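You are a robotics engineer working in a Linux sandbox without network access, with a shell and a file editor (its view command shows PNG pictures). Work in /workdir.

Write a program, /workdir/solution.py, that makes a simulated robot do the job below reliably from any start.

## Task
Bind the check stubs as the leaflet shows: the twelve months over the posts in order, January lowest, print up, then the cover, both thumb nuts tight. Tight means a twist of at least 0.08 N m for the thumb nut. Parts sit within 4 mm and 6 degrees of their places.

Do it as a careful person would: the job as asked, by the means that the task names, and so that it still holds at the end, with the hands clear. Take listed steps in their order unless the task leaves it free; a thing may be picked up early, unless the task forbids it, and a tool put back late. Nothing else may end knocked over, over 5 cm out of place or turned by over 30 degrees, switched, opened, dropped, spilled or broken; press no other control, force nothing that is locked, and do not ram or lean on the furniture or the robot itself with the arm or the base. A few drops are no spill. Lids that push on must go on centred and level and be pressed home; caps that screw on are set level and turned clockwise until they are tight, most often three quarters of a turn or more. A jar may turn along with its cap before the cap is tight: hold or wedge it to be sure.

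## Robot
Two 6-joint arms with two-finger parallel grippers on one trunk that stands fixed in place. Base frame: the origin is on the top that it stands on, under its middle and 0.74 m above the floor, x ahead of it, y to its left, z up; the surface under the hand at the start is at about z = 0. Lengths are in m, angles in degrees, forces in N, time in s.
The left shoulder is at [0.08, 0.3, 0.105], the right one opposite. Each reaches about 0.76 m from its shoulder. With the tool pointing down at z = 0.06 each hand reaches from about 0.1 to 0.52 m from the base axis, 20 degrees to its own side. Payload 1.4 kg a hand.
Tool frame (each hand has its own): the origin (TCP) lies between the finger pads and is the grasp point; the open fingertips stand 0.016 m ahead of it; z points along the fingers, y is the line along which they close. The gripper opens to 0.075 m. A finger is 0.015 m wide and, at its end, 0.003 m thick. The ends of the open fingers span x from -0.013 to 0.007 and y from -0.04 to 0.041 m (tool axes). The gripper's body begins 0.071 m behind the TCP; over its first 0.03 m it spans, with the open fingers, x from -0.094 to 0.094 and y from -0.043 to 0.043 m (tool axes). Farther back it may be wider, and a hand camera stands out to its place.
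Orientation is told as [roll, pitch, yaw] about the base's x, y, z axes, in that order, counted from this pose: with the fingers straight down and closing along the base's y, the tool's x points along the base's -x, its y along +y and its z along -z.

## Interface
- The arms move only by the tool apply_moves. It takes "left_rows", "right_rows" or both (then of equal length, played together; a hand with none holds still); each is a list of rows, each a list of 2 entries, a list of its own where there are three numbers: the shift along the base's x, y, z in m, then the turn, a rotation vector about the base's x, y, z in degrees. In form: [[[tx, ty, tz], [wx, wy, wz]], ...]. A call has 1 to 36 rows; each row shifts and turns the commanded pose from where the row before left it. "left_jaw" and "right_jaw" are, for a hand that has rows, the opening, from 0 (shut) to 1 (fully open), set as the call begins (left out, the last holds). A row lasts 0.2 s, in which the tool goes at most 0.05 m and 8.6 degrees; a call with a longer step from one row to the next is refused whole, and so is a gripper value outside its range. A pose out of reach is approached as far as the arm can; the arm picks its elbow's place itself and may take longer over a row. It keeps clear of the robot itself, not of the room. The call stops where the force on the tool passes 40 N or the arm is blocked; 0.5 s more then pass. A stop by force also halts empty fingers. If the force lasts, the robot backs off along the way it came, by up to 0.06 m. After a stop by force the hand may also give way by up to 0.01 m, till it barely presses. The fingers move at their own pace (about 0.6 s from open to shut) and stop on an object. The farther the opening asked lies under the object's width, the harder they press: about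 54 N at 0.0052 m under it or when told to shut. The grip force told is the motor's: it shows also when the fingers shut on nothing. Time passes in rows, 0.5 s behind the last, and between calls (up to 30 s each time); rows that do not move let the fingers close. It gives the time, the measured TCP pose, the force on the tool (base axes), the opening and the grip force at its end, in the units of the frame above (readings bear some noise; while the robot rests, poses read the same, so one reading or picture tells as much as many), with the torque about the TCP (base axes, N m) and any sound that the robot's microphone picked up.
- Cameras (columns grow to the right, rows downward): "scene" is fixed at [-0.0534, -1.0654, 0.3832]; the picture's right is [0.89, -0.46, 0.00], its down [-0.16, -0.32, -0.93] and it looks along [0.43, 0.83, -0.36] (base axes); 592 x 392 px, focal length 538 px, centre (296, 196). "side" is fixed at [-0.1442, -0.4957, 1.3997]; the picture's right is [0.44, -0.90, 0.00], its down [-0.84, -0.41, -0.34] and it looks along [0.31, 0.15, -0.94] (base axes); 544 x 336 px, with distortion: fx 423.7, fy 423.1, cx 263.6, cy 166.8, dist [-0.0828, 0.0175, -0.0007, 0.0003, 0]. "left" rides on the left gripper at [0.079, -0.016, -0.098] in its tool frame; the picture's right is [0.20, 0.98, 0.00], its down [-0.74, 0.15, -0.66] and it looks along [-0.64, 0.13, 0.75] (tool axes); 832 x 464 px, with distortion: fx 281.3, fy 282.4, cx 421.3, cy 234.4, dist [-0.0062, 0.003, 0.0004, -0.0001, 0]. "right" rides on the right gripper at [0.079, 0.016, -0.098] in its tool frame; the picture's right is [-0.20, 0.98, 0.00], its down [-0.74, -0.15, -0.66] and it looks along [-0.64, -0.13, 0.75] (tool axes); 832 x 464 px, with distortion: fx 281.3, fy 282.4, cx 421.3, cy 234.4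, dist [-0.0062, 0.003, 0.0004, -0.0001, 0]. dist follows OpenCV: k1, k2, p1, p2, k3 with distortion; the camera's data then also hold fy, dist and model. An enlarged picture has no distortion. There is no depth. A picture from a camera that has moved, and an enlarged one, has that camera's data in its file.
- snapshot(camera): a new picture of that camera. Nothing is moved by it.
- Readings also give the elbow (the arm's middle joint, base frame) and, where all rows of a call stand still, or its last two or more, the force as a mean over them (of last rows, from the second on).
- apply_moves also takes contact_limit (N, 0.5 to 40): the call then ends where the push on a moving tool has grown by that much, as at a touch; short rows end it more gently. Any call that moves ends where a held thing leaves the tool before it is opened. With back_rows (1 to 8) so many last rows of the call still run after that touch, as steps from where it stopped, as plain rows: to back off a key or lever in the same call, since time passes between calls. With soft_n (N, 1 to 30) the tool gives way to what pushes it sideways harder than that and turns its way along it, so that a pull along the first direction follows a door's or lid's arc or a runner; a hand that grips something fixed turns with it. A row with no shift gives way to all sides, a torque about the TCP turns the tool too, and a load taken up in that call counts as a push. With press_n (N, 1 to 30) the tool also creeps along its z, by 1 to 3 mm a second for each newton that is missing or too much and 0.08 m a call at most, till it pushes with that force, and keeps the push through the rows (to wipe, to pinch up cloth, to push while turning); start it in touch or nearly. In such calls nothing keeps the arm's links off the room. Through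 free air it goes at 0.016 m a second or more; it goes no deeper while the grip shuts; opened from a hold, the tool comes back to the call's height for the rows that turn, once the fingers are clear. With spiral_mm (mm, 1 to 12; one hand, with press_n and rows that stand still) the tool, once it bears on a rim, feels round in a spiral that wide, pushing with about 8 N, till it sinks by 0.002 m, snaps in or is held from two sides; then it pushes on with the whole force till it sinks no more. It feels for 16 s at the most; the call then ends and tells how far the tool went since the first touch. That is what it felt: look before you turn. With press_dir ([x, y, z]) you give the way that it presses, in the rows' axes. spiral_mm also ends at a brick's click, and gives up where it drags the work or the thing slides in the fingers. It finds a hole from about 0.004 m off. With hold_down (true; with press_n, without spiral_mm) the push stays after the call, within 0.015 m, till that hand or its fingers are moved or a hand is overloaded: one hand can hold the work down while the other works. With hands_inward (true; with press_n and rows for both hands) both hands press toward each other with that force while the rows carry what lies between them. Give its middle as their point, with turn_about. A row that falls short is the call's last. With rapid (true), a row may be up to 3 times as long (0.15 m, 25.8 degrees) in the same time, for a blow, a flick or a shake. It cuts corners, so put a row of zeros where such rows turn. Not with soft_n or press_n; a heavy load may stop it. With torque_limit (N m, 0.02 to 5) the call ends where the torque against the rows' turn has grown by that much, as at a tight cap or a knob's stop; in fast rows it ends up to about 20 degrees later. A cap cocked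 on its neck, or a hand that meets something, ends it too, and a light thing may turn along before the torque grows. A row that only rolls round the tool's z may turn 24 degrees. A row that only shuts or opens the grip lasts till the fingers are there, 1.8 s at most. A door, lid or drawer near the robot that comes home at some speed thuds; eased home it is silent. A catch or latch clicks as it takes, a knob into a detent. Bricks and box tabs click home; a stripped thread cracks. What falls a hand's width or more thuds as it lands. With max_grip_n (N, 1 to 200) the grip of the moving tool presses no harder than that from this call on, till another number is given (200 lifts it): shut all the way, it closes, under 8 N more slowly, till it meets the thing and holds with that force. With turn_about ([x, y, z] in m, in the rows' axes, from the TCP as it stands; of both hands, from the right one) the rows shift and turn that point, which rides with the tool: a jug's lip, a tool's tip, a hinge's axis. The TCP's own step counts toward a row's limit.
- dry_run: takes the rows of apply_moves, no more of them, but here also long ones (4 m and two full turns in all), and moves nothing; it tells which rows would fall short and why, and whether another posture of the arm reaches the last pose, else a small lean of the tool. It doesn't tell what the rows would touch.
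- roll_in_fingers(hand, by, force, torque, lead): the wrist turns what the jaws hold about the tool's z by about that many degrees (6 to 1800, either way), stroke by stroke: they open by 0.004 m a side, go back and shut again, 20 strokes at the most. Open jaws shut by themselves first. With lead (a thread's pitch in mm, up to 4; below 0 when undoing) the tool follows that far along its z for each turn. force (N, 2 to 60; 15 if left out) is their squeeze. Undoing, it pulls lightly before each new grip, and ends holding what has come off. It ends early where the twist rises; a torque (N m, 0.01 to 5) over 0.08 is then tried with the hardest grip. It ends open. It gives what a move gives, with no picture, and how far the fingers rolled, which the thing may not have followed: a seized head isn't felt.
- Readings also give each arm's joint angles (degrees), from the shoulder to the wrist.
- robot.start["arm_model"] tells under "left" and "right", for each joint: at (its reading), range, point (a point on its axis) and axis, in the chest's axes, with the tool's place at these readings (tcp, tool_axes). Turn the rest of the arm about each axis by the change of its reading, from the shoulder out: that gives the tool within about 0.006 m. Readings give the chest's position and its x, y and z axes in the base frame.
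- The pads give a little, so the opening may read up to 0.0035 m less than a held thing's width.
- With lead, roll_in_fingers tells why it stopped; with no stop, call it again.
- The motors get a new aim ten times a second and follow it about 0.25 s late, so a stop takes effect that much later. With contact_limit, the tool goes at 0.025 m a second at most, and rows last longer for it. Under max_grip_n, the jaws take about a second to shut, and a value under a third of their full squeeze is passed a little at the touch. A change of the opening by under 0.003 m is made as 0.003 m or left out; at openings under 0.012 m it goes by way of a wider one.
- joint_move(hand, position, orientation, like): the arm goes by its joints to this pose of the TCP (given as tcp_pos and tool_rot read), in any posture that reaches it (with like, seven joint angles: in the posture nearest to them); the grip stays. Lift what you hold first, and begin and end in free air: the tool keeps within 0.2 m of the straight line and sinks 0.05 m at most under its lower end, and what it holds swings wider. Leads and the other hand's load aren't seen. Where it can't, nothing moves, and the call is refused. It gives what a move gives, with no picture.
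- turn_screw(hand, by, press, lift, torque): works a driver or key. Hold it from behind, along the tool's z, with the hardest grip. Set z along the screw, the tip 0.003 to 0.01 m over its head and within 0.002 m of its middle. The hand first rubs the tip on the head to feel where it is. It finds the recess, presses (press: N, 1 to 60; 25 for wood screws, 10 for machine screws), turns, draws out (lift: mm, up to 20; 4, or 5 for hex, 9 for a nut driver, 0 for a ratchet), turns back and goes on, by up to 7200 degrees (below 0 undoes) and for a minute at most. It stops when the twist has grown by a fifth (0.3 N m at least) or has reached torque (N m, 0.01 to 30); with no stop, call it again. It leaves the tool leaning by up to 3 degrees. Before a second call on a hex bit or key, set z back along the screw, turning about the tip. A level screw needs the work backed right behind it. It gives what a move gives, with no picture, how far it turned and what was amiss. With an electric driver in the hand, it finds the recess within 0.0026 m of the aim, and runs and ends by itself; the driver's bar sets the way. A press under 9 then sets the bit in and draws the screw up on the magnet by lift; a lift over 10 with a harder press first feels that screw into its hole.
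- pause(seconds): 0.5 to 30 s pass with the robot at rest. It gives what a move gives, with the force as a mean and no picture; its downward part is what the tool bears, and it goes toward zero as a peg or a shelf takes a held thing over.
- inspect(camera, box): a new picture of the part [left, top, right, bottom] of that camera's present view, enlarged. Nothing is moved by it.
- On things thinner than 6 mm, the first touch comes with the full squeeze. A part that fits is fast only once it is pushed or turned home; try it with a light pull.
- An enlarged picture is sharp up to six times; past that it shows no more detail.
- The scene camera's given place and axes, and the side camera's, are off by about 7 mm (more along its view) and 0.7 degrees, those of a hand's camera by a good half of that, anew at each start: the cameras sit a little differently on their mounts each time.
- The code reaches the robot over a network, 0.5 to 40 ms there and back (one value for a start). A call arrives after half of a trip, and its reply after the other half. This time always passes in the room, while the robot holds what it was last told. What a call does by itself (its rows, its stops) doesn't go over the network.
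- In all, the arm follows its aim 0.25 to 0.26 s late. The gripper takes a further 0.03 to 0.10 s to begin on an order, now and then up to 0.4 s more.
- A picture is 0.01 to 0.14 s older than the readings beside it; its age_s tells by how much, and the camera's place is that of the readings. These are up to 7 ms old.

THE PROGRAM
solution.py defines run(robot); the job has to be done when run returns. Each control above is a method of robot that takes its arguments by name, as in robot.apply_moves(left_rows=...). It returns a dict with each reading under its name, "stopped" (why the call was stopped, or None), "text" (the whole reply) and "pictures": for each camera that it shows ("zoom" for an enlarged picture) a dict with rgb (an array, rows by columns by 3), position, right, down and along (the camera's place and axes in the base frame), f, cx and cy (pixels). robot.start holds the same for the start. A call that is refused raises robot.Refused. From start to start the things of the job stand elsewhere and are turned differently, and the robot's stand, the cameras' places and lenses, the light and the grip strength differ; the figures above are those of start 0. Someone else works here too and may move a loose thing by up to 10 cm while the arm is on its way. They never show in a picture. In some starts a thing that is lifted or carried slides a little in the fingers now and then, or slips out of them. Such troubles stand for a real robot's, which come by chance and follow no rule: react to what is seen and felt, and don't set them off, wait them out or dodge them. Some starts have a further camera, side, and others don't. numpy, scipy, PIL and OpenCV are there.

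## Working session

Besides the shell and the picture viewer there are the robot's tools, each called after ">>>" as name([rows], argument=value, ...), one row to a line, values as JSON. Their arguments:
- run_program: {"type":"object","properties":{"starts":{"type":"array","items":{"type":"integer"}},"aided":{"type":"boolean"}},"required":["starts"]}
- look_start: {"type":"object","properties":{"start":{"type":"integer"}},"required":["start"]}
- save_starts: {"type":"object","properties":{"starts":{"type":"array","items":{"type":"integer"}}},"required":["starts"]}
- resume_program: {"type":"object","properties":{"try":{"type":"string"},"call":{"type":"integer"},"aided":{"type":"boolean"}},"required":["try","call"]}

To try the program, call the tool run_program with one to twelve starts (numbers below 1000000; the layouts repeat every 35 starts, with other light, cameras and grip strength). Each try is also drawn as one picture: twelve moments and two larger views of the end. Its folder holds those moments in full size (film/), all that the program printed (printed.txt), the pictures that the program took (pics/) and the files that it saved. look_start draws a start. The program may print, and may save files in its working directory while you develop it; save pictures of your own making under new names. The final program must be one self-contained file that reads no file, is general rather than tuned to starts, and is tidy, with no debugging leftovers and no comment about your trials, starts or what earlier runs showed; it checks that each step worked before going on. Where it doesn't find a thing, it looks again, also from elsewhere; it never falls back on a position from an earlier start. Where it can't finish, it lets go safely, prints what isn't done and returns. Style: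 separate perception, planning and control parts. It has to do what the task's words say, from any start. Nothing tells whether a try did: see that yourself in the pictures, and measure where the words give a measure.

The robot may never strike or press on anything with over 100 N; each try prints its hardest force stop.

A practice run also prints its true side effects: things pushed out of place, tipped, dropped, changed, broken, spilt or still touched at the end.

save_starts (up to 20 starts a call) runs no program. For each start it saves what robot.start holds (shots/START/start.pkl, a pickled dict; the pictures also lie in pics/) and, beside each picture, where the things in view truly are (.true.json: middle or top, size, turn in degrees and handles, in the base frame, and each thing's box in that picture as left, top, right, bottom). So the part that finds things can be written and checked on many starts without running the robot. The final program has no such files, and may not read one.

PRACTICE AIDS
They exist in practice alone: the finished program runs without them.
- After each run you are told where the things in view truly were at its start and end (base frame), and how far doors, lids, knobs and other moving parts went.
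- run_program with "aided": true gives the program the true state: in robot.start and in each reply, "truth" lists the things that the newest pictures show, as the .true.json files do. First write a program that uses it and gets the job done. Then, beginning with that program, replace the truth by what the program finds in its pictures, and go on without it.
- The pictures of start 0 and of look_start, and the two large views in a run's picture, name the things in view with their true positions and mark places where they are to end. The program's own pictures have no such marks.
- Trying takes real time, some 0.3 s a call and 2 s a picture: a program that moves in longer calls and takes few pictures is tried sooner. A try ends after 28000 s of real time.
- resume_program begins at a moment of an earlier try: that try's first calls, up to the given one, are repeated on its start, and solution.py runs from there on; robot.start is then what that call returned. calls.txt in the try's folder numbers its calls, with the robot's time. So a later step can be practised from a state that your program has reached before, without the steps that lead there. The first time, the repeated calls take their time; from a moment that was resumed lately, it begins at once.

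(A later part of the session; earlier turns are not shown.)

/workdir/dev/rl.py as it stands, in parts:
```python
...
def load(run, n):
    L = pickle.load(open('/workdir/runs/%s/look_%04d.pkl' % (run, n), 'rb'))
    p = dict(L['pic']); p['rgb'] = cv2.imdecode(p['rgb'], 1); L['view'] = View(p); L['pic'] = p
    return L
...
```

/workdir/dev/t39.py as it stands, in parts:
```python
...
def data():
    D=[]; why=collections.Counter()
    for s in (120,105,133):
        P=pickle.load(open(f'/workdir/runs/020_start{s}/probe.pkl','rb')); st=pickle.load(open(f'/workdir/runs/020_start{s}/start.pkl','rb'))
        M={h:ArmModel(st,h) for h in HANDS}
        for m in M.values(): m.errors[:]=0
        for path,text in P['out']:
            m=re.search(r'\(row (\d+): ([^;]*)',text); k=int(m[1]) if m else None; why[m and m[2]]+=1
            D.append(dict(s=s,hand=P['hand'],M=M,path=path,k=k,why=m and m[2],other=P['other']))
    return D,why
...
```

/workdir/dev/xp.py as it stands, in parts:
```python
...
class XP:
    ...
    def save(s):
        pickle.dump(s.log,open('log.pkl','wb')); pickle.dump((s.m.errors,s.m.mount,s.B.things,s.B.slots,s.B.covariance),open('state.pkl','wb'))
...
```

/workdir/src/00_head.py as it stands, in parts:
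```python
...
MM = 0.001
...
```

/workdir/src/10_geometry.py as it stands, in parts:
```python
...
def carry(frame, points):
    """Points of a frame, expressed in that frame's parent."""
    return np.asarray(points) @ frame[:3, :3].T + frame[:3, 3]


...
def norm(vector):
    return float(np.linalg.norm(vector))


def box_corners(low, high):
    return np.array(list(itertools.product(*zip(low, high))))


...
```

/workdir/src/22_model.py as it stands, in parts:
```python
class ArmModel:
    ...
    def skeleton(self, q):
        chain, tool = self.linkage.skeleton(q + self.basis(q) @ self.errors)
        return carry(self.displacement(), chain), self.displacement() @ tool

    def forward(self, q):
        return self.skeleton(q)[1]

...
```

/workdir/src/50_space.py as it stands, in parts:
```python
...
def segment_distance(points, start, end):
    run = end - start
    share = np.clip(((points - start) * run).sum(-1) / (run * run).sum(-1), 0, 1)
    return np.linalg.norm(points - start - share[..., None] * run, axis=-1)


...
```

```bash
cd /workdir && cat src/62_worker.py src/63_courier.py src/64_binder.py
```

```text
class Worker:
    """The skills that all steps share: looking, searching, travelling, taking up and setting down.

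    One arm works at a time, while the other is parked.
    """
    LIFTED = (0, 15, 55, 80, 0, 0)
    CONTACT = 14.0
    SQUEEZE = 20.0
    CLOSE_UP = 50 * MM

    def __init__(self, robot):
        self.robot = robot
        self.belief = Belief({hand: ArmModel(robot.start, hand) for hand in HANDS})
        self.scene = Scene(self.belief)
        self.arms = {hand: Arm(robot, hand, self.belief) for hand in HANDS}
        self.viewpoints = {hand: Viewpoints(self.arms[hand].model, robot.start["pictures"][hand]) for hand in HANDS}
        self.arm = self.arms[HANDS[0]]

    # ---- travelling

    def router(self, hand=None):
        arm = self.arms[hand] if hand else self.arm
        return router_for(self.scene, arm.hand, arm.opening)

    def use(self, hand):
        if hand != self.arm.hand:
            self.park()
            self.arm = self.arms[hand]
        return self.arm

    def park(self):
        self.travel(posture(self.arm.hand, PARKED))

    def travel(self, goal):
        """Takes the working arm to a posture, round all that is in the way."""
        route = self.router().route(self.arm.q, goal) if self.arm.model.linkage.margin(goal) > 0 else None
        if route is None:
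            raise Setback("no way found for the arm")
        arrived = self.arm.follow(route)
        self.check_hold()
        if not arrived:
            raise Setback("the arm was stopped on its way")

    def ease_to(self, tool):
        """Goes straight towards a pose until the tool meets something; tells whether it got there."""
        arrived = self.arm.line(tool, contact_limit=self.CONTACT)
        self.check_hold()
        return arrived

    # ---- looking

    def picture(self, point=None, width=0.0):
        """A picture of the working hand's camera; with a point, enlarged to show that width around it."""
        arm, lens = self.arm, self.viewpoints[self.arm.hand].lens
        if point is None:
            picture = self.robot.snapshot(camera=arm.hand)["pictures"][arm.hand]
        else:
            local, size = carry(inverse(arm.camera), point), np.array([lens.width, lens.height])
            half = size / 2 * np.clip(width / local[2] * lens.focal[1] / lens.height, 1 / 6, 1)
            middle = np.clip(lens.project(local), half, size - half)
            box = np.round(np.r_[middle - half, middle + half]).astype(int).tolist()
            picture = self.robot.inspect(camera=arm.hand, box=box)["pictures"]["zoom"]
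        view = View(picture)
        hide_gripper(view, inverse(arm.model.mount), arm.opening)
        return Look(arm.hand, arm.q, view)

    def close_up(self, frame):
        return self.picture(nut_middle(frame), self.CLOSE_UP)

    def look(self, discover=False, strict=True):
        """Takes a picture and takes in all that it shows; gives it with the names of the things seen."""
        look, held = self.picture(), self.scene.held
        if held:
            if not self.scene.track_held(self.close_up(self.held_pose()) if held.name in NUTS else look) and strict:
                raise Setback(f"cannot see how {held.name} lies in the fingers")
            look.view.hide(corners_of(held.name, held.frame))
        seen = self.scene.observe(look, self.scene.discover(look) if discover else ())
        trace("saw", *sorted(name[:3] for name in seen))
        return look, seen

    def free_hands(self):
        """The hands that may go looking, the working one first: it alone while it holds something."""
        return [self.arm.hand] + [hand for hand in HANDS if hand != self.arm.hand and not self.scene.held]

    def visit(self, hand, goal):
        """Goes to a viewpoint; tells whether there was a way."""
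        self.use(hand)
        if self.router().route(self.arm.q, goal) is None:
            return False
        self.travel(goal)
        return True

    def sweep(self, count):
        """Goes with either hand in turn through postures that show the table, and pauses at each."""
        for hand in self.free_hands():
            for goal in list(self.viewpoints[hand].sweep(self.router(hand), count)):
                if self.visit(hand, goal):
                    yield

    def look_around(self, point, radius, count):
        """Goes to so many different postures that show a point from nearby, and pauses at each."""
        tried = []
        for _ in range(count):
            options = {hand: self.viewpoints[hand].close_to(self.router(hand), point, radius, tried) for hand in self.free_hands()}
            hand = max(options, key=lambda hand: options[hand][1] * (1.5 if hand == self.arm.hand else 1))
            model, goal = self.arms[hand].model, options[hand][0]
            tried.append((model.forward(goal) @ model.mount)[:3, 3])
            if self.visit(hand, goal):
                yield

    def look_back(self, name, count):
        """Goes to postures that show the surroundings of the place where a thing was last seen."""
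        if name in self.scene.last_seen:
            yield from self.look_around(np.r_[self.scene.last_seen[name][:2, 3], MAT_TOP + 10 * MM], 0.1, count)

    def survey(self):
        for hand, arm in self.arms.items():
            arm.follow([posture(hand, self.LIFTED), posture(hand, PARKED)])
        for count in (5, 9):
            looks = [self.picture() for _ in self.sweep(count)]
            if self.scene.take_stock(looks) and FILE in self.scene.things:
                return looks
        raise Setback("the file was not found")

    def search_file(self):
        looks = []
        for _ in itertools.chain(self.look_back(FILE, 4), self.sweep(5)):
            looks.append(self.look(strict=False)[0])
            if len(looks) > 1 and self.scene.find_file(looks[-6:]):
                return
        raise Setback("the file was not found")

    # ---- handling

    def tool_for(self, frame):
        """The tool's pose that brings the held part to a pose."""
        return frame @ inverse(self.arm.model.mount @ self.scene.held.frame)

    def held_pose(self):
        return self.arm.camera @ self.scene.held.frame

    def check_hold(self):
        held = self.scene.held
        if held and abs(self.arm.opening - size_of(held.name)[1] + 1 * MM) > 5 * MM:
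            self.scene.lose(held.name, self.held_pose())
            self.scene.held = None
            raise Setback(f"{held.name} is not in the fingers")

    def pick(self, name, grip, confirm):
        """Takes a part up. `confirm` looks for it, more widely if told so, and raises a setback if it has moved."""
        def above(height):
            return raised(height) @ self.scene.things[name] @ grip.tool

        arm = self.use(grip.hand)
        arm.set_jaws(grip.opening)
        self.travel(arm.model.joints(above(APPROACH)))
        confirm(name, True)
        start = arm.tool
        try:
            self.ease_to(above(size_of(name)[2] + 4 * MM))
            confirm(name)
            arm.settle(above(size_of(name)[2] + 3 * MM), 1.2 * MM, 2)
            if not self.ease_to(above(0)) or not arm.settle(above(0), 1.0 * MM, 4) and arm.miss(above(0)) > 3 * MM:
                raise Setback(f"the fingers did not get down beside {name}")
            self.close_on(name)
        finally:
            arm.line(raised(start[2, 3] - arm.tool[2, 3]) @ arm.tool)
        self.check_hold()

    def close_on(self, name):
        opening = self.arm.opening
        self.arm.set_jaws(0, self.SQUEEZE)
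        self.scene.held = Held(name, inverse(self.arm.camera) @ self.scene.things[name])
        try:
            self.check_hold()
        except Setback:
            self.arm.set_jaws(opening)
            raise
        self.belief.forget(name)

    def let_go(self, room):
        """Opens the fingers by that much on either side; gives the part's name and where it was let go."""
        name, frame = self.scene.held.name, self.held_pose()
        self.scene.held = None
        self.arm.set_jaws(size_of(name)[1] + 2 * room)
        return name, frame

    def set_down(self, spot, rest):
        """Lets the held part go at a pose, from which it comes to lie at `rest`."""
        self.travel(self.arm.model.joints(self.tool_for(raised(APPROACH) @ spot)))
        self.look(strict=False)
        self.arm.line(self.tool_for(raised(12 * MM) @ spot))
        self.ease_to(self.tool_for(raised(0.5 * MM) @ spot))
        name, frame = self.let_go(4 * MM)
        self.belief.place(name, pose(np.r_[frame[:2, 3] - spot[:2, 3], 0.0]) @ rest, Scene.SET_DOWN)
        self.arm.line(raised(APPROACH) @ self.arm.tool)
class Courier:
    """Brings parts to the file. For each kind of part there is one that adds `search`, `confirm` and `deliver`."""

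    def __init__(self, worker, planner):
        self.worker, self.scene, self.planner = worker, worker.scene, planner

    def carry_out(self, name, move):
        trace("MOVE", name, move.cost, move.grip.hand, move.grip.tool[:3, 2], move.grip.tool[:3, 3] / MM, move.grip.opening, move.spot is not None and move.spot[:3, 3])
        self.planner.failed.append((move.grip.hand, self.scene.things[name] @ move.grip.tool))
        self.worker.pick(name, move.grip, self.confirm)
        self.worker.look()
        if move.spot is None:
            self.deliver(name)
        else:
            self.worker.set_down(move.spot, self.planner.rest(name, move.spot))
        self.planner.failed.pop()

    def put_aside(self, name):
        """Sets the held part down on a free spot."""
        spot = self.planner.way_out(self.worker.arm.hand, name, self.worker.tool_for(np.eye(4)))
        if spot is None:
            raise Setback(f"no place found to set {name} down")
        self.worker.set_down(spot, self.planner.rest(name, spot))

    def sight_file(self, part):
        """Looks for a part of the file, a little farther off if need be; the file counts as lost if it isn't seen."""
        for times in (8, 0):
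            if part in self.worker.look()[1]:
                return
            self.scene.jostle(times)
        self.scene.lose_file()
        raise Setback("the file is not where it was")
class Binder(Courier):
    """Puts the leaves over the posts."""
    STANDOFFS = (-42 * MM, -30 * MM, 72 * MM, 0.0)

    def __init__(self, worker):
        super().__init__(worker, LeafPlanner(worker.scene))

    def search(self, name):
        """Looks for a leaf on the table and, as it may have dropped over the posts, on the stack."""
        for _ in itertools.chain(self.worker.look_back(name, 2), self.worker.sweep(9)):
            look = self.worker.picture()
            if self.seated(look, name):
                return
            if name in self.scene.observe(look, self.scene.discover(look)):
                return
        raise Setback(f"{name} was not found")

    def confirm(self, name, widely=False):
        """Makes sure that a leaf lies where it is thought to, and that its print names no other."""
        was = self.scene.things[name]
        look, seen = self.worker.look(widely)
        if name not in seen or read_leaf(look.view, self.scene.belief.expect(look.hand, look.q, name)[0]) not in (name, None):
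            self.scene.lose(name, was)
            raise Setback(f"{name} is not where it was")
        step = difference(was, self.scene.things[name])
        if norm(step[:3]) > 8 * MM or norm(step[3:]) > 5 * DEG:
            raise Setback(f"{name} has moved")

    def way_down(self, name):
        """With the leaf as it now lies in the fingers: its lean over the posts and the lowest height to go to."""
        grip = self.worker.tool_for(np.eye(4))
        (cost,), (lean,), (lowest,) = self.planner.threading(self.worker.arm.hand, name, grip[None])
        if np.isinf(cost):
            raise Setback(f"{name} cannot be brought over the posts as it is held")
        return lean, lowest

    def deliver(self, name):
        worker, arm = self.worker, self.worker.arm
        self.sight_posts(name)
        for _ in range(3):
            if self.enter(name):
                break
        else:
            raise Setback(f"{name} did not go over the posts")
        entry = arm.tool
        try:
            worker.ease_to(worker.tool_for(self.planner.over_posts(name, self.lowest)))
            trace("released at", (inverse(self.scene.seat(name)) @ worker.held_pose())[:3, 3] / MM)
            worker.let_go(LeafPlanner.SIDE_ROOMS[0])
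        finally:
            self.scene.jostle()
            arm.line(entry)
        look = worker.picture()
        arm.line(raised(HOVER + ENTRY) @ entry)
        self.check_seat(name, look)

    def sight_posts(self, name):
        """Holds the leaf beside the posts, where the camera sees both of them."""
        worker, lean = self.worker, self.way_down(name)[0]
        tools = np.array([worker.tool_for(self.planner.over_posts(name, HOVER + 4 * MM) @ pose(Y * aside) @ lean)
                          for aside in self.STANDOFFS] + [worker.tool_for(self.planner.over_posts(name, HOVER) @ lean)])
        worker.travel(worker.arm.model.joints(tools[np.isfinite(worker.router().strain(tools, 3 * MM)).argmax()]))
        self.sight_file(FILE)

    def enter(self, name):
        """Brings the leaf's holes over the posts' tips and a little way down; tells whether both went in."""
        def tool_at(height):
            return worker.tool_for(self.planner.over_posts(name, height) @ lean)

        worker, arm, lean = self.worker, self.worker.arm, self.way_down(name)[0]
        arm.line(tool_at(HOVER))
        arm.settle(tool_at(HOVER), 1.5 * MM, 2)
        worker.look()
        lean, self.lowest = self.way_down(name)
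        arm.line(tool_at(3 * MM))
        arm.settle(tool_at(3 * MM), 0.8 * MM, 4)
        trace("over the tips", difference(self.planner.over_posts(name, 3 * MM) @ lean, worker.held_pose()) / MMDEG)
        worker.ease_to(tool_at(-ENTRY))
        self.scene.track_held(worker.picture())
        holes = carry(inverse(self.scene.things[FILE]) @ worker.held_pose(), HOLES - Z * size_of(name)[2])
        trace("holes", (holes - HOLES - Z * POST_HEIGHT) / MM)
        if holes[:, 2].max() < POST_HEIGHT - 4 * MM:
            return True
        self.scene.jostle(2)
        arm.line(raised(POST_HEIGHT + HOVER - holes[:, 2].min()) @ arm.tool)
        return False

    def seated(self, look, name):
        """Whether a picture shows the leaf lying on the stack; if so, it counts as bound."""
        fit = self.scene.find_on_posts(look, name)
        miss = fit and difference(self.scene.seat(name), self.scene.camera(look) @ fit.frame)
        if not fit or norm(miss[:3]) > 4 * MM or norm(miss[3:]) > 4 * DEG:
            return False
        self.scene.put_on_stack(look, name, fit)
        return True

    def check_seat(self, name, first):
        """Makes sure that the leaf has gone down onto the stack."""
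        seat = self.scene.seat(name)
        later = (self.worker.picture() for _ in self.worker.look_around(seat[:3, 3], 65 * MM, 3))
        if not any(self.seated(look, name) for look in itertools.chain([first], later)):
            self.scene.lose(name, seat)
            raise Setback(f"{name} is not seen on the stack")
```

```bash
cd /workdir && cat src/66_fastener.py src/80_job.py dev/devrun.py dev/x7.py dev/mock.py dev/mockall.sh dev/lib.py
```

```text
class Fastener(Courier):
    """Sets the nuts on the posts and screws them tight."""
    ROOM = 6 * MM
    TURNING_GRIP, TWIST = 32.0, 0.15
    UNSIGHTED = np.r_[np.full(3, 1.2 * MM), np.full(3, 0.05 * DEG)]
    TURNED = np.r_[np.full(3, 0.6 * MM), 0.5 * DEG, 0.5 * DEG, 0.0]

    def __init__(self, worker):
        super().__init__(worker, NutPlanner(worker.scene))

    # ---- finding

    def examine(self, looks):
        """Looks closely at the brassy spots in these pictures until no nut is missing."""
        for spot in self.scene.nut_spots(looks):
            missing = [name for name in NUTS if name not in self.scene.things]
            if not missing:
                return
            for _ in self.worker.look_around(spot, 25 * MM, 3):
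                self.worker.look(discover=True)
                if self.scene.discover_nut(self.worker.picture(spot, Worker.CLOSE_UP), missing[0], spot):
                    break

    def search(self, name):
        for postures in (self.worker.look_back(name, 3), self.worker.sweep(7)):
            looks = [self.worker.look(discover=True)[0] for _ in postures]
            if looks:
                self.examine(looks)
            if name in self.scene.things:
                return
        raise Setback(f"{name} was not found")

    def confirm(self, name, widely=False):
        """Makes sure that a nut lies where it is thought to."""
        if widely:
            self.worker.look(discover=True)
        was = self.scene.things[name]
        self.scene.belief.loosen([name], self.TURNED)
        look = self.worker.close_up(was)
        if self.scene.follow(look, name):
            return
        if not self.scene.discover_nut(look, name, nut_middle(was)):
            self.scene.lose(name)
        raise Setback(f"{name} is not where it was")

    # ---- setting a nut on its post

    def stroke_as_held(self, name):
        (stroke,) = self.planner.strokes(self.worker.arm.hand, name, self.worker.tool_for(np.eye(4))[None])
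        if np.isinf(stroke.cost):
            raise Setback(f"{name} cannot be set on its post as it is held")
        return stroke

    def deliver(self, name):
        worker, arm = self.worker, self.worker.arm
        for spiral in (3, 4, 5):
            stroke = self.stroke_as_held(name)
            spin = stroke.tool @ inverse(worker.tool_for(np.eye(4)))
            self.sight_tip(name, spin, min(stroke.angle, 90 * DEG))
            try:
                if self.sink(name, spin, spiral):
                    arm.swing(self.axis(worker.held_pose()), min(stroke.angle, 90 * DEG), press_n=2, press_dir=DOWN)
                    self.scene.put_on_post(*worker.let_go(self.ROOM))
                    return
            finally:
                self.scene.jostle(2)
                arm.line(raised(NutPlanner.OVERHEAD - NUT_ON) @ arm.tool)
        raise Setback(f"{name} did not go onto its post")

    def carrying(self, name, spin, height, angle=0.0):
        """The tool's pose that holds the nut that high over its seat, and turned by that angle."""
        return self.worker.tool_for(self.scene.seat(name) @ flat_pose(0, 0, height, -angle) @ spin)

    def sight_tip(self, name, spin, angle):
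        """Holds the nut over its post, and measures the post's tip from two sides."""
        worker, scene, tip = self.worker, self.scene, TIPS[name]
        scene.belief.forget(tip)
        for turned in (angle, 0.0):
            worker.travel(worker.arm.model.joints(self.carrying(name, spin, NutPlanner.OVERHEAD, turned)))
            self.sight_file(COVER)
            if tip not in scene.things:
                scene.belief.place(tip, scene.tip_over_stack(name), self.UNSIGHTED)
            look = worker.picture(scene.things[tip][:3, 3], 40 * MM)
            look.view.hide(corners_of(name, scene.held.frame))
            scene.follow(look, tip)

    def sink(self, name, spin, spiral):
        """Lowers the nut onto the tip and feels for its bore; tells whether it has sunk to the thread."""
        worker, arm = self.worker, self.worker.arm
        arm.line(self.carrying(name, spin, THREAD_LENGTH + 4 * MM))
        worker.look()
        arm.settle(self.carrying(name, spin, THREAD_LENGTH + 2 * MM), 0.7 * MM, 5)
        for seeking in ({}, {"spiral_mm": spiral}):
            arm.press(5, **seeking)
            worker.check_hold()
            self.scene.jostle()
            worker.look()
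            off = carry(inverse(self.scene.seat(name)) @ worker.held_pose(), -Z * NUT_SIZE[2]) + Z * NUT_SIZE[2]
            trace("NOTE", "pressed", seeking, off / MM, lean_of(worker.held_pose()) / DEG)
            if norm(off[:2]) > 5 * MM:
                return False
            if off[2] < (NUT_ON + THREAD_LENGTH) / 2:
                return True
        return False

    # ---- screwing

    def axis(self, frame):
        """An upright frame in a nut's top, turned as the file is."""
        return pose(frame[:3, 3], self.scene.things[FILE][:3, :3])

    def watch(self, name):
        """Measures a nut on its post anew; gives its height over the cover."""
        self.scene.jostle()
        self.sight_file(COVER)
        self.confirm(name)
        return self.scene.nut_gap(self.scene.things[name])

    def screw(self, name):
        """Turns a nut stroke by stroke until it is down and has twice in a row withstood the twist."""
        def first_pose(height=0.0):
            return raised(height) @ self.axis(self.scene.things[name]) @ stroke.tool

        stroke = self.planner.best_stroke(name)
        if np.isinf(stroke.cost):
            raise Setback(f"no way found to turn {name}")
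        trace("NOTE", "stroke", stroke.hand, stroke.tool[:3, 2], stroke.angle / DEG, stroke.cost)
        arm = self.worker.use(stroke.hand)
        arm.set_jaws(NUT_SIZE[0] + 2 * self.ROOM)
        self.worker.travel(arm.model.joints(first_pose(NutPlanner.OVERHEAD - NUT_ON)))
        self.watch(name)
        try:
            self.worker.ease_to(first_pose())
            withstood, unwatched = 0, 0.0
            for count in range(math.ceil((NUT_TURNS + 2) * 2 * math.pi / stroke.angle)):
                arm.settle(first_pose(), 1.2 * MM, 3)
                angle, stiff = self.turn(name, stroke.angle, pressing=count == 0)
                withstood, unwatched = stiff * (withstood + 1), unwatched + angle
                if withstood > 1 or unwatched > 1.9 * math.pi:
                    gap, unwatched = self.watch(name), 0.0
                    trace("NOTE", "screwing", count, angle / DEG, withstood, gap / MM, yaw_of(self.scene.things[COVER]) / DEG)
                    if withstood > 1 and gap < (NUT_ON + NUT_HOME) / 2:
                        return self.scene.tight.append(name)
                if withstood > 3:
                    raise Setback(f"{name} is stuck on its thread")
            raise Setback(f"{name} has not come tight")
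        finally:
            arm.line(raised(NutPlanner.OVERHEAD - NUT_HOME) @ arm.tool)

    def turn(self, name, angle, pressing):
        """One stroke, and back with open fingers; gives the angle turned and whether the twist ended it."""
        arm, axis = self.worker.arm, self.axis(self.scene.things[name])
        start = arm.tool
        arm.set_jaws(0, self.TURNING_GRIP)
        try:
            if abs(arm.opening - NUT_SIZE[0] + 1 * MM) > 3 * MM:
                raise Setback(f"the fingers have missed {name}")
            arm.swing(axis, angle, torque_limit=self.TWIST, **({"press_n": 2, "press_dir": DOWN} if pressing else {}))
            stiff = "torque" in (arm.reply["stopped"] or "")
        finally:
            arm.set_jaws(NUT_SIZE[0] + 2 * self.ROOM)
        turned = angle / 2 - wrap(yaw_of(arm.tool @ inverse(start)) + angle / 2)
        arm.swing(axis, -turned)
        return turned, stiff
class Job:
    """The steps of the leaflet in their order, each tried again after a setback."""
    SETBACKS, STEPS = 10, 30

    def __init__(self, robot):
        self.worker = Worker(robot)
        self.scene = self.worker.scene
        self.binder, self.fastener = Binder(self.worker), Fastener(self.worker)

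    def courier(self, name):
        return self.fastener if name in NUTS else self.binder

    def undone(self):
        return [name for name in LEAVES + NUTS if name not in self.scene.stack + self.scene.tight]

    def do(self):
        if self.scene.mat is None:
            self.take_stock()
        for name in self.undone():
            self.see_through(name)

    def take_stock(self):
        looks = self.worker.survey()
        with contextlib.suppress(Setback):
            self.fastener.examine(looks)

    def see_through(self, name):
        setbacks = []
        for _ in range(self.STEPS):
            trace("CHECKPOINT", self)
            try:
                self.step(name)
            except Setback as setback:
                trace("SETBACK", setback)
                setbacks.append(setback)
                if len(setbacks) == self.SETBACKS:
                    raise
            if name not in self.undone():
                return
        raise Setback(f"no headway is made with {name}")

    def step(self, name):
        """Does the next thing that brings a part nearer to its place."""
        scene = self.scene
        if FILE not in scene.things:
            self.worker.search_file()
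        elif scene.held:
            self.courier(scene.held.name).put_aside(scene.held.name)
        elif name not in scene.things:
            self.courier(name).search(name)
        elif name in scene.on_posts:
            self.fastener.screw(name)
        else:
            part, move = self.next_move(name)
            self.courier(part).carry_out(part, move)

    def next_move(self, name):
        """The part to move next, and how: one that would get walled in, the wanted one, or one that is in its way."""
        for part in self.scene.loose_parts():
            move = part != name and self.courier(part).planner.precaution(part)
            if move:
                return part, move
        move = self.courier(name).planner.plan(name)
        if move.grip:
            return name, move
        for part in self.courier(name).planner.hindrances(name):
            move = self.courier(part).planner.detour(part)
            if move.grip:
                return part, move
        self.scene.lose(name)
        raise Setback(f"no grip found for {name}")

    def stand_clear(self):
        """Lets go of what is held and parks the arm."""
        for _ in range(3):
            with contextlib.suppress(Setback):
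                if self.scene.held:
                    self.courier(self.scene.held.name).put_aside(self.scene.held.name)
                return self.worker.park()


def run(robot):
    job = Job(robot)
    try:
        job.do()
    except Setback as setback:
        print(f"Giving up, as {setback}. Not done: {', '.join(job.undone()).lower()}.")
    job.stand_clear()
# appended to development builds only
import pickle, os, sys, traceback, time
MMDEG = np.array([MM] * 3 + [DEG] * 3)
np.set_printoptions(suppress=True, linewidth=200, precision=2)
_D = dict(calls=0, pics=0, job=None, log=open('trace.txt', 'w'), t0=time.time())
def _fmt(a):
    if isinstance(a, (float, np.floating)): return '%.3g' % a
    return str(a).replace('\n', '')
def trace(*a):
    if a[0] == 'CHECKPOINT':
        job = a[1]; w = job.worker
        pickle.dump(dict(belief=_state(w.belief), scene={k: v for k, v in vars(w.scene).items() if k not in ('belief', 'things', 'held')}, held=w.scene.held and (w.scene.held.name, w.scene.held.frame), hand=w.arm.hand), open('state_%d.pkl' % _D['calls'], 'wb'))
        a = ('CHECKPOINT', 'call', _D['calls'], 'stack', len(w.scene.stack), 'real %d s' % (time.time() - _D['t0']))
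    line = ' '.join(map(_fmt, a)); _D['log'].write(line + '\n'); _D['log'].flush()
    if a[0] in ('SETBACK', 'NOTE'): print('call', _D['calls'], line)
def _state(B): return dict(things=dict(B.things), slots=B.slots, covariance=B.covariance, postures=B.postures, models={h: (m.errors, m.mount, m.slack, m.home) for h, m in B.models.items()})
def _load(job, S):
    w = job.worker; B = w.belief; b = S['belief']; B.things.update(b['things']); B.slots, B.covariance, B.postures = b['slots'], b['covariance'], b['postures']
    for h, m in B.models.items(): m.errors, m.mount, m.slack, m.home = b['models'][h]
    vars(w.scene).update(S['scene']); w.arm = w.arms[S['hand']]
    if S.get('held'): w.scene.held = Held(*S['held'])
class Spy:
    def __init__(s, robot): s.r = robot; s.start = robot.start; s.Refused = robot.Refused
    def __getattr__(s, name):
        def call(**k):
            _D['calls'] += 1; r = getattr(s.r, name)(**k); w = _D['job'].worker
            if name in ('snapshot', 'inspect'):
                p = dict(list(r['pictures'].values())[0]); p['rgb'] = cv2.imencode('.jpg', p['rgb'], [cv2.IMWRITE_JPEG_QUALITY, 98, cv2.IMWRITE_JPEG_SAMPLING_FACTOR, cv2.IMWRITE_JPEG_SAMPLING_FACTOR_444])[1]; held = w.scene.held
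                pickle.dump(dict(pic=p, hand=w.arm.hand, q=w.arm.q, opening=w.arm.opening, camera=w.arm.camera, mount=w.arm.model.mount, things=dict(w.scene.things), stack=list(w.scene.stack), held=held and (held.name, held.frame), truth=r.get('truth'), mat=w.scene.mat), open('look_%04d.pkl' % _D['calls'], 'wb'))
                trace('#%d' % _D['calls'], name, *k.values())
            elif name != 'dry_run':
                h = 'left' if 'left_rows' in k or k.get('hand') == 'left' else 'right'
                extra = [l[:200] for l in r.get('text', '').split('\n') if any(x in l for x in ('out of reach', 'sound', 'heard', 'thud', 'crack', 'click'))]
                trace('#%d' % _D['calls'], h[0], name[:5], len(k.get(h + '_rows', [])), {a: b for a, b in k.items() if 'rows' not in a} or '', 'd', np.round(np.sum([x[0] for x in k.get(h + '_rows', [STILL])], 0) / MM, 1), 't', int(r['clock']), np.round(np.array(r[h + '_tcp_pos']) / MM, 1), 'F', r[h + '_wrist_force'], 'T', r[h + '_torque'], 'w %.1f' % (r[h + '_width'] / MM), r[h + '_grasp_force'], ('STOP ' + r['stopped']) if r.get('stopped') else '', extra or '')
            return r
        return call
def dev_job(robot):
    spy = Spy(robot)
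    if RESUME:
        run_, call = RESUME; first = pickle.load(open('/workdir/runs/%s/start.pkl' % run_, 'rb')); spy.start = dict(first, **{k: v for k, v in robot.start.items() if k not in ('pictures', 'arm_model')})
        now = spy.start; spy.start = first; job = _D['job'] = Job(spy)
        for arm in job.worker.arms.values(): arm.note(now if arm.hand + '_tcp_pos' in robot.start else first)
        _load(job, pickle.load(open('/workdir/runs/%s/state_%d.pkl' % (run_, call), 'rb'))); _D['calls'] = call
    else: first = robot.start; job = _D['job'] = Job(spy)
    pickle.dump(first, open('start.pkl', 'wb'))
    return job
def run(robot):
    job = dev_job(robot)
    try: EXPERIMENT(job)
    except Exception: print(traceback.format_exc()[-900:]); trace(traceback.format_exc())
    print('calls', _D['calls'], 'real %d s' % (time.time() - _D['t0']), 'stack', len(job.scene.stack))
def EXPERIMENT(job):
    try: job.do()
    except Setback as e: print('GAVE UP', e, job.undone())
    job.stand_clear()

def EXPERIMENT(job):
    w = job.worker; R = w.robot.r
    for hand, arm in w.arms.items(): arm.follow([posture(hand, w.LIFTED), posture(hand, PARKED)])
    rnd = np.random.default_rng(int(abs(R.start['left_tcp_pos'][2] * 1e5 + R.start['right_tcp_pos'][2] * 1e6)))
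    hand = 'right' if rnd.random() < 0.5 else 'left'; arm = w.arms[hand]; L = arm.model.linkage; out = []
    nominal = {h: ArmModel(R.start, h) for h in HANDS}
    for m in nominal.values(): m.errors[:] = 0
    router = Router(nominal[hand], robot_boxes(nominal, hand), hand_spheres(hand, 0.065))
    arm.follow([posture(hand, (0, 30, 75, 75, 0, 0))]); arm.set_jaws(0.065)
    t = time.time()
    while len(out) < 900 and time.time() - t < 420:
        turn = rotation(Z * rnd.uniform(-4, 4)) @ rotation(Y * rnd.uniform(-40, 35) * DEG) @ rotation(X * rnd.normal() * 8 * DEG) @ TOOL_DOWN
        goal = pose((rnd.uniform(-0.05, 0.25), rnd.uniform(-0.6, 0.6), rnd.uniform(0.015, 0.2)), turn)
        q = L.joints(goal)
        if L.margin(q) < 2 * DEG or not -0.04 < router.gaps(q)[0] < 0.0262: continue
        share = np.r_[np.linspace(0, 0.7, 9)[:-1], np.linspace(0.7, 1, 25)]
        path = arm.q + share[:, None] * (q - arm.q)
        try: r = R.dry_run(**{hand + '_rows': rows_between(L.forward(path)).tolist()})
        except R.Refused as e: print(e); continue
        out.append((path, r['text']))
        if len(out) < 3: print(r['text'][:700], list(r))
    pickle.dump(dict(hand=hand, out=out, other=w.arms['left' if hand == 'right' else 'right'].q), open('probe.pkl', 'wb')); print(hand, len(out))
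from t22 import *
NOM=truth(3)
def true_frame(t,h):
    # tilt direction unknown: level at the highest point's height for tilted things
    return flat_pose(*t['centre'][:2],t['centre'][2]+h/2,t['yaw']*DEG)
def mock(s):
    st=pickle.load(open(f'/workdir/shots/{s}/start.pkl','rb')); T=truth(s); B=Belief({h:ArmModel(st,h) for h in HANDS}); S=Scene(B)
    for h,m in B.models.items(): B.trust_home(h,3*MM)
    d=np.median([np.subtract(T[k]['centre'],NOM[k]['centre'])[:2] for k in T if 'pad' in k and k in NOM and abs(T[k]['yaw']+90)<7 and abs(NOM[k]['yaw']+90)<7],0); d=np.round(d/.05)*.05
    S.mat=flat_pose(.299+d[0],-.097+d[1],MAT_TOP,0); S.leaflet=S.mat@pose((.164,-.235,-MAT_TOP)); S.cloths=[(S.mat@flat_pose(.02,-.46,-.006,0),np.array([.22,.18])),(S.mat@flat_pose(.24,.47,-.006,0),np.array([.24,.2]))]
    for n in LEAVES:
        if key(n) in T:
            f=true_frame(T[key(n)],size_of(n)[2]); f[2,3]=max(f[2,3],size_of(n)[2]+(MAT_TOP if S.ground_under(n,f)!=0 else 0)); B.place(n,f,np.zeros(6))
    B.place(FILE,flat_pose(*T['stub file']['centre'][:2],.018,T['stub file']['yaw']*DEG),np.zeros(6))
    for n,t in zip(NUTS,[t for k,t in T.items() if 'nut' in k]): B.place(n,true_frame(t,.013),np.zeros(6))
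    return S,st
def describe(g):
    z=g.tool[:3,2]; s=1 if g.tool[1,1]>0 else -1; return '%s%+d a%d'%(g.hand[0],s,round(-math.atan2(z[0]*s,-z[2])/DEG))
def act(S,P,n,mv):
    g,spot=mv.grip,mv.spot; m=S.belief.models[g.hand]; a=m.joints(raised(APPROACH)@S.things[n]@g.tool); txt=''
    if router_for(S,g.hand,g.opening).route(posture(g.hand,PARKED),a) is None: txt+=' NOROUTE1'
    c,lean,low=P.threading(g.hand,n,g.tool[None]); b=m.joints((P.over_posts(n,HOVER)@lean[0] if spot is None else raised(APPROACH)@spot)@g.tool)
    S.belief.forget(n); S.held=Held(n,inverse(g.tool@m.mount))
    if router_for(S,g.hand,.052).route(a,b) is None: txt+=' NOROUTE2'
    S.held=None; txt+=' '+describe(g)+' u%d'%(g.tool[0,3]/MM)
    if spot is None: return txt+' c%.1f f%d'%(mv.cost,(low[0]+POST_HEIGHT-stack_height(S.stack))/MM)
    S.belief.place(n,spot,np.zeros(6)); return txt+' >'
def act_nut(S,P,n,mv):
    g,spot=mv.grip,mv.spot; m=S.belief.models[g.hand]; a=m.joints(raised(APPROACH)@S.things[n]@g.tool); txt=''
    if router_for(S,g.hand,g.opening).route(posture(g.hand,PARKED),a) is None: txt+=' NOROUTE1'
    S.belief.forget(n); S.held=Held(n,inverse(g.tool@m.mount))
    if spot is None: st,=P.strokes(g.hand,n,g.tool[None]); b=m.joints(S.seat(n)@raised(P.OVERHEAD)@st.tool)
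    else: b=m.joints(raised(APPROACH)@spot@g.tool)
    if router_for(S,g.hand,.018).route(a,b) is None: txt+=' NOROUTE2'
    S.held=None; txt+=' %s l%d'%(g.hand[0],round(math.degrees(math.atan2(-g.tool[2,0],-g.tool[2,2]))))
    if spot is not None: S.belief.place(n,P.rest(n,spot),np.zeros(6)); return txt+' >'
    S.put_on_post(n,S.seat(n)@raised(NUT_HOME)); b=P.best_stroke(n)
    return txt+' c%.1f m%d S%s%d/%d c%.1f'%(mv.cost,round(st.angle/DEG),b.hand[0],round(math.degrees(math.atan2(-b.tool[2,0],-b.tool[2,2]))),round(b.angle/DEG),b.cost)
def shifted(S): pass
if __name__=='__main__':
  for s in map(int,sys.argv[1:]):
    S,st=mock(s); PL,PN=LeafPlanner(S),NutPlanner(S); out=[]; t=time.time()
    of=lambda n:(PN,act_nut) if n in NUTS else (PL,act)
    for n in LEAVES+NUTS:
        for o in S.loose_parts():
            mv=o!=n and of(o)[0].precaution(o)
            if mv: out.append('EARLY '+o[:3]+of(o)[1](S,of(o)[0],o,mv))
        txt=n[:3]; P,A=of(n)
        for k in range(3):
            mv=P.plan(n)
            if mv.grip is None: txt+=' NONE'; break
            txt+=A(S,P,n,mv)
            if mv.spot is None: break
        if n in LEAVES: S.stack.append(n)
        if n==COVER: S.belief.place(COVER,S.things[FILE]@raised(stack_height(S.stack)),np.zeros(6))
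        out.append(txt)
    print(s,'%.0fs'%(time.time()-t),' | '.join(out),flush=True)
cd /workdir/dev; (python3 mock.py $(seq 0 2 34) > a.txt &  python3 mock.py $(seq 1 2 33) > b.txt; wait); sort -n a.txt b.txt > all.txt; python3 - <<'F'
import re
for l in open('/workdir/dev/all.txt'):
    p=l.strip().split(' | '); print(' '.join(p[0].split()[:2]),'re',l.count('>'),'maxc',max(map(float,re.findall(r' c([\d.]+|inf)',l))),'fall',max(map(int,re.findall(r' f(\d+)',l))),[x for x in p if 'NO' in x.replace('NOV','') or x.count('>')>1 or 'EARLY' in x], p[-2:])
F
import glob,sys,pickle
for _f in sorted(glob.glob('/workdir/src/*.py')): exec(compile(open(_f).read(),_f,'exec'))
MMDEG=np.array([MM]*3+[DEG]*3)
def trace(*a): pass
np.set_printoptions(suppress=True,linewidth=170,precision=4)
def mont(ims,out='/workdir/dev/m.png',cols=2,size=None):
    size=size or ims[0].shape[1::-1]
    T=[cv2.resize(np.clip(i if i.ndim==3 else np.dstack([i]*3),0,255).astype(np.uint8),size,interpolation=cv2.INTER_AREA) for i in ims]
    while len(T)%cols: T.append(np.zeros_like(T[0]))
    cv2.imwrite(out,np.vstack([np.hstack(T[i:i+cols]) for i in range(0,len(T),cols)])[...,::-1])
```

```bash
cd /workdir/dev && cat > t40.py <<'E'
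from t39 import *
import matplotlib
E
python3 -c "import matplotlib; print(matplotlib.__version__)"; cat > t40.py <<'E'
from t39 import *
D,why=data()
print(why)
d=D[0]; print(d['M']['left'].linkage.foot,d['M']['left'].linkage.shoulder, d['M']['left'].linkage.lengths,d['M']['left'].linkage.hand)
P=pickle.load(open(f'/workdir/runs/020_start120/probe.pkl','rb'))
seen=set()
for s in (120,105,133):
  P=pickle.load(open(f'/workdir/runs/020_start{s}/probe.pkl','rb'))
  print(s,P['hand'])
  for p,t in P['out']:
    k=re.sub(r'[-\d.]+','#',t)[:260]
    if k not in seen: seen.add(k); print(t[:420])
    if len(seen)>7: break
E
python3 t40.py; ls ../runs | tail -20
```

```text
Counter({None: 1513, "the arm would meet the robot's body": 1102, 'the arm would meet the other arm': 85})
[0.06 0.3  0.  ] [0.02  0.    0.105] [0.2641 0.2522 0.074 ] [ 0.044  -0.0001  0.1663]
120 right
right hand would fall short: row 25, 28, 29, 30, 32 (row 25: the arm would meet the robot's body; short by 0.003 m and 1.0 degrees; no clear posture reaches the last pose from here)
right hand would fall short: row 32 (row 32: the arm would meet the robot's body; short by 0.003 m and 2.0 degrees; no clear posture reaches the last pose from here)
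every row is in reach
right hand would fall short: row 23, 24, 25, 26, 27, 28, 29, 30, 31, 32 (row 23: the arm would meet the robot's body; short by 0.008 m and 2.0 degrees; no clear posture reaches the last pose from here)
right hand would fall short: row 26, 27, 28, 29, 30, 31, 32 (row 26: the arm would meet the robot's body; short by 0.005 m and 1.0 degrees; no clear posture reaches the last pose from here)
right hand would fall short: row 8, 9, 10, 11, 12, 13, 14, 15, 16, 17, 18, 19, 20, 21, 22, 23, 24, 25, 26, 27, 28, 29, 30, 31, 32 (row 8: the arm would meet the robot's body; short by 0.043 m and 13.0 degrees; another posture of the arm reaches the last pose)
right hand would fall short: row 31, 32 (row 31: the arm would meet the robot's body; short by 0.003 m and 2.0 degrees; no clear posture reaches the last pose from here; it does with the tool turned by [11.0, -9.0, -6.0] degrees about the base axes)
right hand would fall short: row 16, 17, 18, 19, 20, 21, 22, 23, 24, 25, 26, 27, 28, 29, 30, 31, 32 (row 16: the arm would meet the robot's body; short by 0.003 m and 1.0 degrees; no clear posture reaches the last pose from here)
105 right
right hand would fall short: row 28, 29, 30, 31, 32 (row 28: the arm would meet the robot's body; short by 0.004 m and 1.0 degrees; no clear posture reaches the last pose from here; it does with the tool turned by [-1.0, 15.0, -3.0] degrees about the base axes)
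133 left
left hand would fall short: row 26, 27, 28, 29, 30, 31, 32 (row 26: the arm would meet the robot's body; short by 0.005 m and 3.0 degrees; no clear posture reaches the last pose from here)
010_start0
010_start12
010_start15
010_start21
010_start3
010_start5
011_start3
012_start3
013_start3
014_start28
015_start3
016_start3
017_start3
018_start3
019_start105
019_start120
019_start133
020_start105
020_start120
020_start133Traceback (most recent call last):
  File "<string>", line 1, in <module>
    import matplotlib; print(matplotlib.__version__)
    ^^^^^^^^^^^^^^^^^
ModuleNotFoundError: No module named 'matplotlib'
```

```bash
cd /workdir/dev && cat > t40.py <<'E'
from t39 import *
D,why=data()
def pts():
    B=[];F=[]
    for d in D:
        h=d['hand']; M=d['M']; n=len(d['path'])
        k=d['k']
        F+= [(h,q) for q in d['path'][max(8,(k or n)-7):(k or n):2]]
        if k and 'body' in d['why']:
            q=d['path'][k-1:k+1]; step=norm(np.diff(M[h].forward(q)[:,:3,3],axis=0))
            if step<0.02: B.append((h,q[0],q[1]))
    return B,F
B,F=pts(); M=D[0]['M']
if __name__=='__main__':
    print(len(B),len(F))
    im=np.full((900,1500,3),255,np.uint8)
    def draw(p,c):
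        cv2.circle(im,(int(750+p[1]*1200),int(450-p[0]*1200-60)),2,c,-1)
        cv2.circle(im,(int(750+p[1]*1200),int(880-p[2]*1200)),2,c,-1)
    for h,a,b in B:
        T=M[h].forward((a+b)/2); p=carry(T,np.array([0,0,.016])); p=p*[1,1 if h=='left' else -1,1]
        z=p[2]; draw(p,(int(np.clip(z/0.2,0,1)*255),0,int(255-np.clip(z/0.2,0,1)*255)))
    for y in (-.3,.3):
        for p in box_corners((.024,y-.102,0),(.096,y+.102,.01)): draw(p,(0,160,0))
        draw((.06,y,.105),(0,160,0))
    cv2.imwrite('m.png',im)
E
python3 t40.py
```

```text
1028 10306
```

View /workdir/dev/m.png

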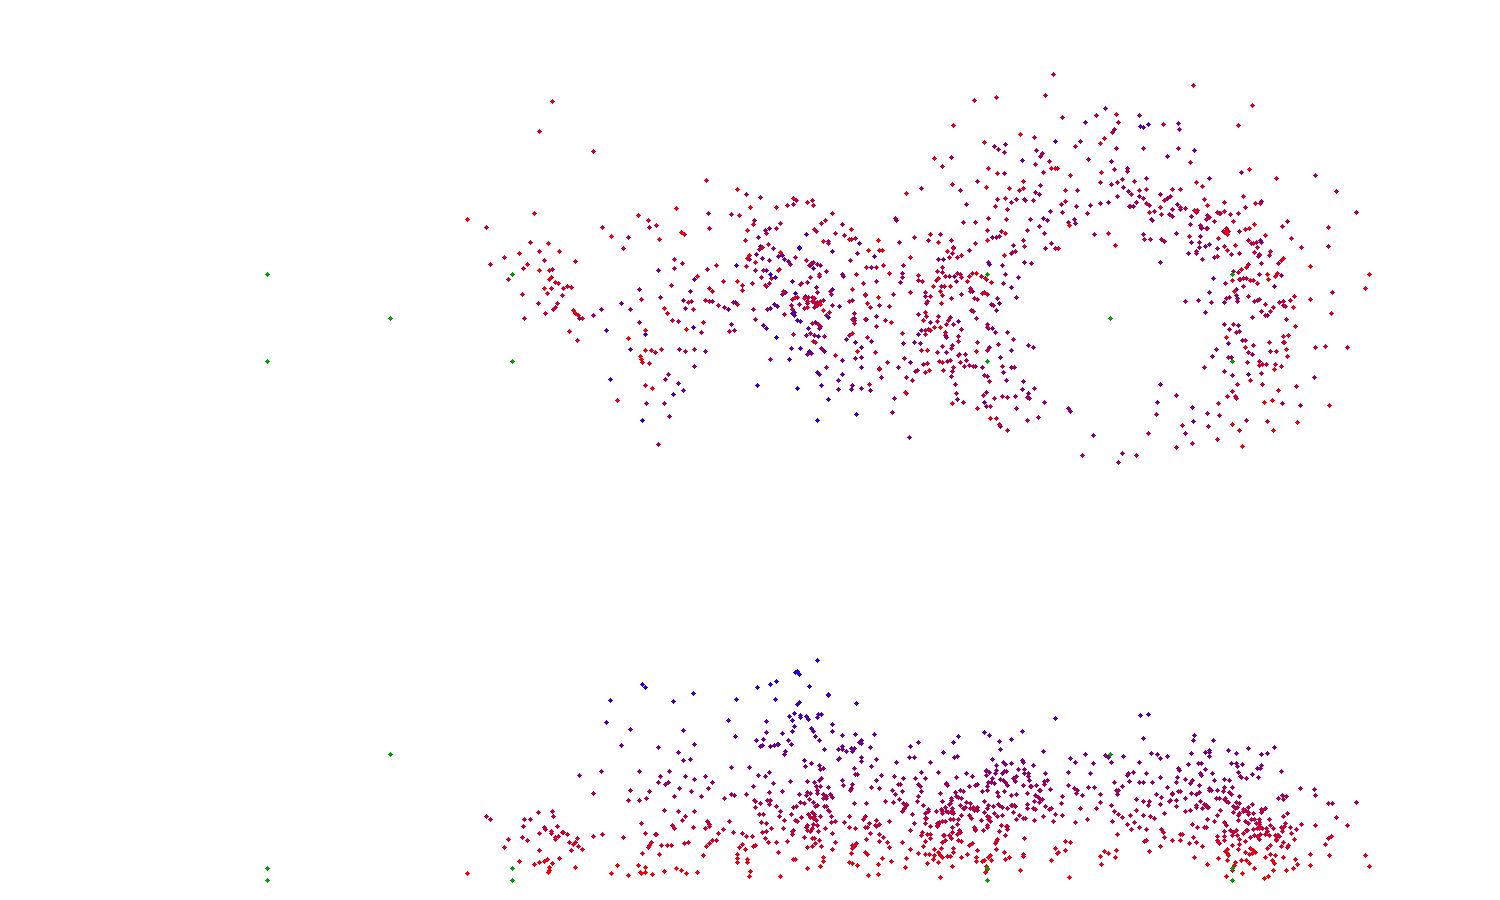

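```bash
cd /workdir/dev && cat > t41.py <<'E'
from t40 import *
from scipy.optimize import least_squares
def prep(L):
    Q=np.array([q*([1]*6 if h=='left' else [-1,1,1,1,-1,-1]) for h,q in L]); chain,tool=M['left'].linkage.skeleton(Q); return chain,tool
Cb,Tb=prep([(h,(a+b)/2) for h,a,b in B]); Cf,Tf=prep(F[::3])
def boxd(P,lo,hi):
    b=np.maximum(lo-P,P-hi); return np.linalg.norm(np.maximum(b,0),axis=-1)+np.minimum(b.max(-1),0)
def cyl(P,c,r,top):
    a=np.hypot(P[...,0]-c[0],P[...,1]-c[1])-r; b=P[...,2]-top
    return np.hypot(np.maximum(a,0),np.maximum(b,0))+np.minimum(np.maximum(a,b),0)
H0=np.array([(0,38,8,15),(-10,40,-20,20),(-30,45,-50,25),(-60,30,-75,30),(0,30,-80,30),(-44,0,-130,45),(80,-16,-105,15),(-44,0,-170,45)],float)
names='footx footr foottop plx0 plx1 ply pltop upr up0 mastx0 mastz0 mastx1 mastr basex baser basetop'.split()
P0=np.array([60,50,110,20,100,105,15,44,0,0,90,-100,30,0,50,60],float)
def G(p,C,T):
    H=p[len(P0):].reshape(-1,4)*MM; v=dict(zip(names,p*MM)); 
    H=np.vstack([H,H[:5]*[1,-1,1,1]])
    X_=H[:,:3]@np.swapaxes(T[:,:3,:3],1,2)+T[:,None,:3,3]; A=X_.copy(); A[...,1]=np.abs(A[...,1])
    u=C[:,1:2]-C[:,:1]; u=u/np.linalg.norm(u,axis=-1,keepdims=True)
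    g=np.stack([cyl(A,(v['footx'],.3),v['footr'],v['foottop']),boxd(A,np.array([v['plx0'],.3-v['ply'],-1]),np.array([v['plx1'],.3+v['ply'],v['pltop']])),
      segment_distance(X_,C[:,:1]+u*v['up0'],C[:,1:2])-v['upr'],segment_distance(X_,np.array([v['mastx0'],0,v['mastz0']]),np.array([v['mastx1'],0,.7]))-v['mastr'],cyl(A,(v['basex'],0),v['baser'],v['basetop'])],1)-H[:,3]
    return g/MM
def res(p):
    return np.r_[G(p,Cb,Tb).min((1,2)),np.minimum(G(p,Cf,Tf).min((1,2)),0),(p-np.r_[P0,H0.ravel()])*.05]
if __name__=='__main__':
    p=np.r_[P0,H0.ravel()]
    for sc in (8,3):
        r=least_squares(res,p,loss='soft_l1',f_scale=sc,max_nfev=40); p=r.x
        g=G(p,Cb,Tb); print(np.percentile(g.min((1,2)),[0,1,5,25,50,75,95,99,100]).round(1), np.percentile(G(p,Cf,Tf).min((1,2)),[0,.3,1,3]).round(1))
    print({k:round(v) for k,v in zip(names,p)}); print(p[len(P0):].reshape(-1,4).round())
    idx=g.reshape(len(g),-1).argmin(1); m=g.min((1,2))
    for i in sorted(set(idx)): print(np.unravel_index(i,g.shape[1:]),(idx==i).sum(),np.percentile(m[idx==i],[0,50,100]).round())
    np.save('keep.npy',p)
E
time python3 t41.py | sed 's/np.int64//g'
```

```text
[-14.9  -9.9  -6.   -2.1   0.3   2.9   6.9  16.2  36.1] [-12.1  -6.   -3.5  -1.1]
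[-14.9 -10.   -5.8  -2.1   0.4   3.    7.1  16.6  36.1] [-12.2  -5.9  -3.4  -1. ]
{'footx': 54, 'footr': 46, 'foottop': 114, 'plx0': 40, 'plx1': 79, 'ply': 96, 'pltop': 47, 'upr': 28, 'up0': -6, 'mastx0': 4, 'mastz0': 69, 'mastx1': -263, 'mastr': 14, 'basex': -1, 'baser': 38, 'basetop': 40}
[[  -2.   30.    5.   26.]
 [   0.   41.  -30.   24.]
 [ -36.   14.  -57.   58.]
 [ -85.   48.  -62.   26.]
 [   0.   51.  -60.   24.]
 [ -63.   -0. -104.   55.]
 [  80.  -20. -117.   32.]
 [ -46.   22. -227.   72.]]
((0), (0)) 11 [-12.  -2.   5.]
((0), (1)) 10 [-3.  1.  6.]
((0), (2)) 3 [-1. -1.  1.]
((0), (3)) 4 [-4. -1.  4.]
((0), (4)) 8 [-4. -1.  6.]
((0), (6)) 14 [-4.  0.  9.]
((0), (8)) 8 [-1.  0.  2.]
((0), (9)) 9 [-2.  0.  2.]
((0), (10)) 4 [-1.  2.  4.]
((0), (11)) 1 [1. 1. 1.]
((0), (12)) 10 [-3.  1.  4.]
((1), (0)) 93 [-11.  -0.  36.]
((1), (1)) 8 [-5. -1. 10.]
((1), (2)) 23 [-14.   0.   8.]
((1), (3)) 6 [-4.  2.  9.]
((1), (4)) 1 [5. 5. 5.]
((1), (5)) 1 [2. 2. 2.]
((1), (6)) 4 [3. 3. 5.]
((1), (8)) 87 [-7.  1. 14.]
((1), (9)) 8 [-5.  1.  4.]
((1), (10)) 12 [-10.   2.   7.]
((1), (11)) 7 [-11.  -1.   4.]
((1), (12)) 1 [4. 4. 4.]
((2), (0)) 25 [-5.  1.  5.]
((2), (1)) 26 [-5.  0.  4.]
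((2), (2)) 13 [-3.  1.  6.]
((2), (3)) 16 [-4.  1.  4.]
((2), (4)) 22 [-6. -0.  3.]
((2), (5)) 1 [-0. -0. -0.]
((2), (6)) 131 [-8.  1. 12.]
((2), (8)) 20 [-5.  0.  4.]
((2), (9)) 18 [-5.  0.  4.]
((2), (10)) 14 [-4. -0.  6.]
((2), (11)) 27 [-5. -0.  5.]
((2), (12)) 22 [-4.  0.  4.]
((3), (0)) 5 [1. 4. 7.]
((3), (1)) 2 [-10.  -4.   3.]
((3), (2)) 10 [-5.  1.  5.]
((3), (3)) 67 [-8.  0. 26.]
((3), (4)) 1 [-1. -1. -1.]
((3), (5)) 34 [-9. -0. 25.]
((3), (6)) 21 [-10.   0.   9.]
((3), (7)) 20 [-15.  -0.  27.]
((3), (8)) 13 [-3. -0.  8.]
((3), (9)) 2 [-7. -7. -6.]
((3), (10)) 28 [-7. -1.  8.]
((3), (11)) 87 [-11.   0.  10.]
((3), (12)) 20 [-6.  0. 18.]
((4), (0)) 8 [-3.  0.  4.]
((4), (1)) 1 [1. 1. 1.]
((4), (3)) 2 [-4. -2. -0.]
((4), (8)) 25 [-6. -0.  5.]
((4), (9)) 4 [-1.  3.  7.]
((4), (10)) 4 [-4.  4.  6.]
((4), (11)) 6 [-4. -2.  2.]
real	0m44.953s
user	0m45.472s
sys	0m4.494s
```

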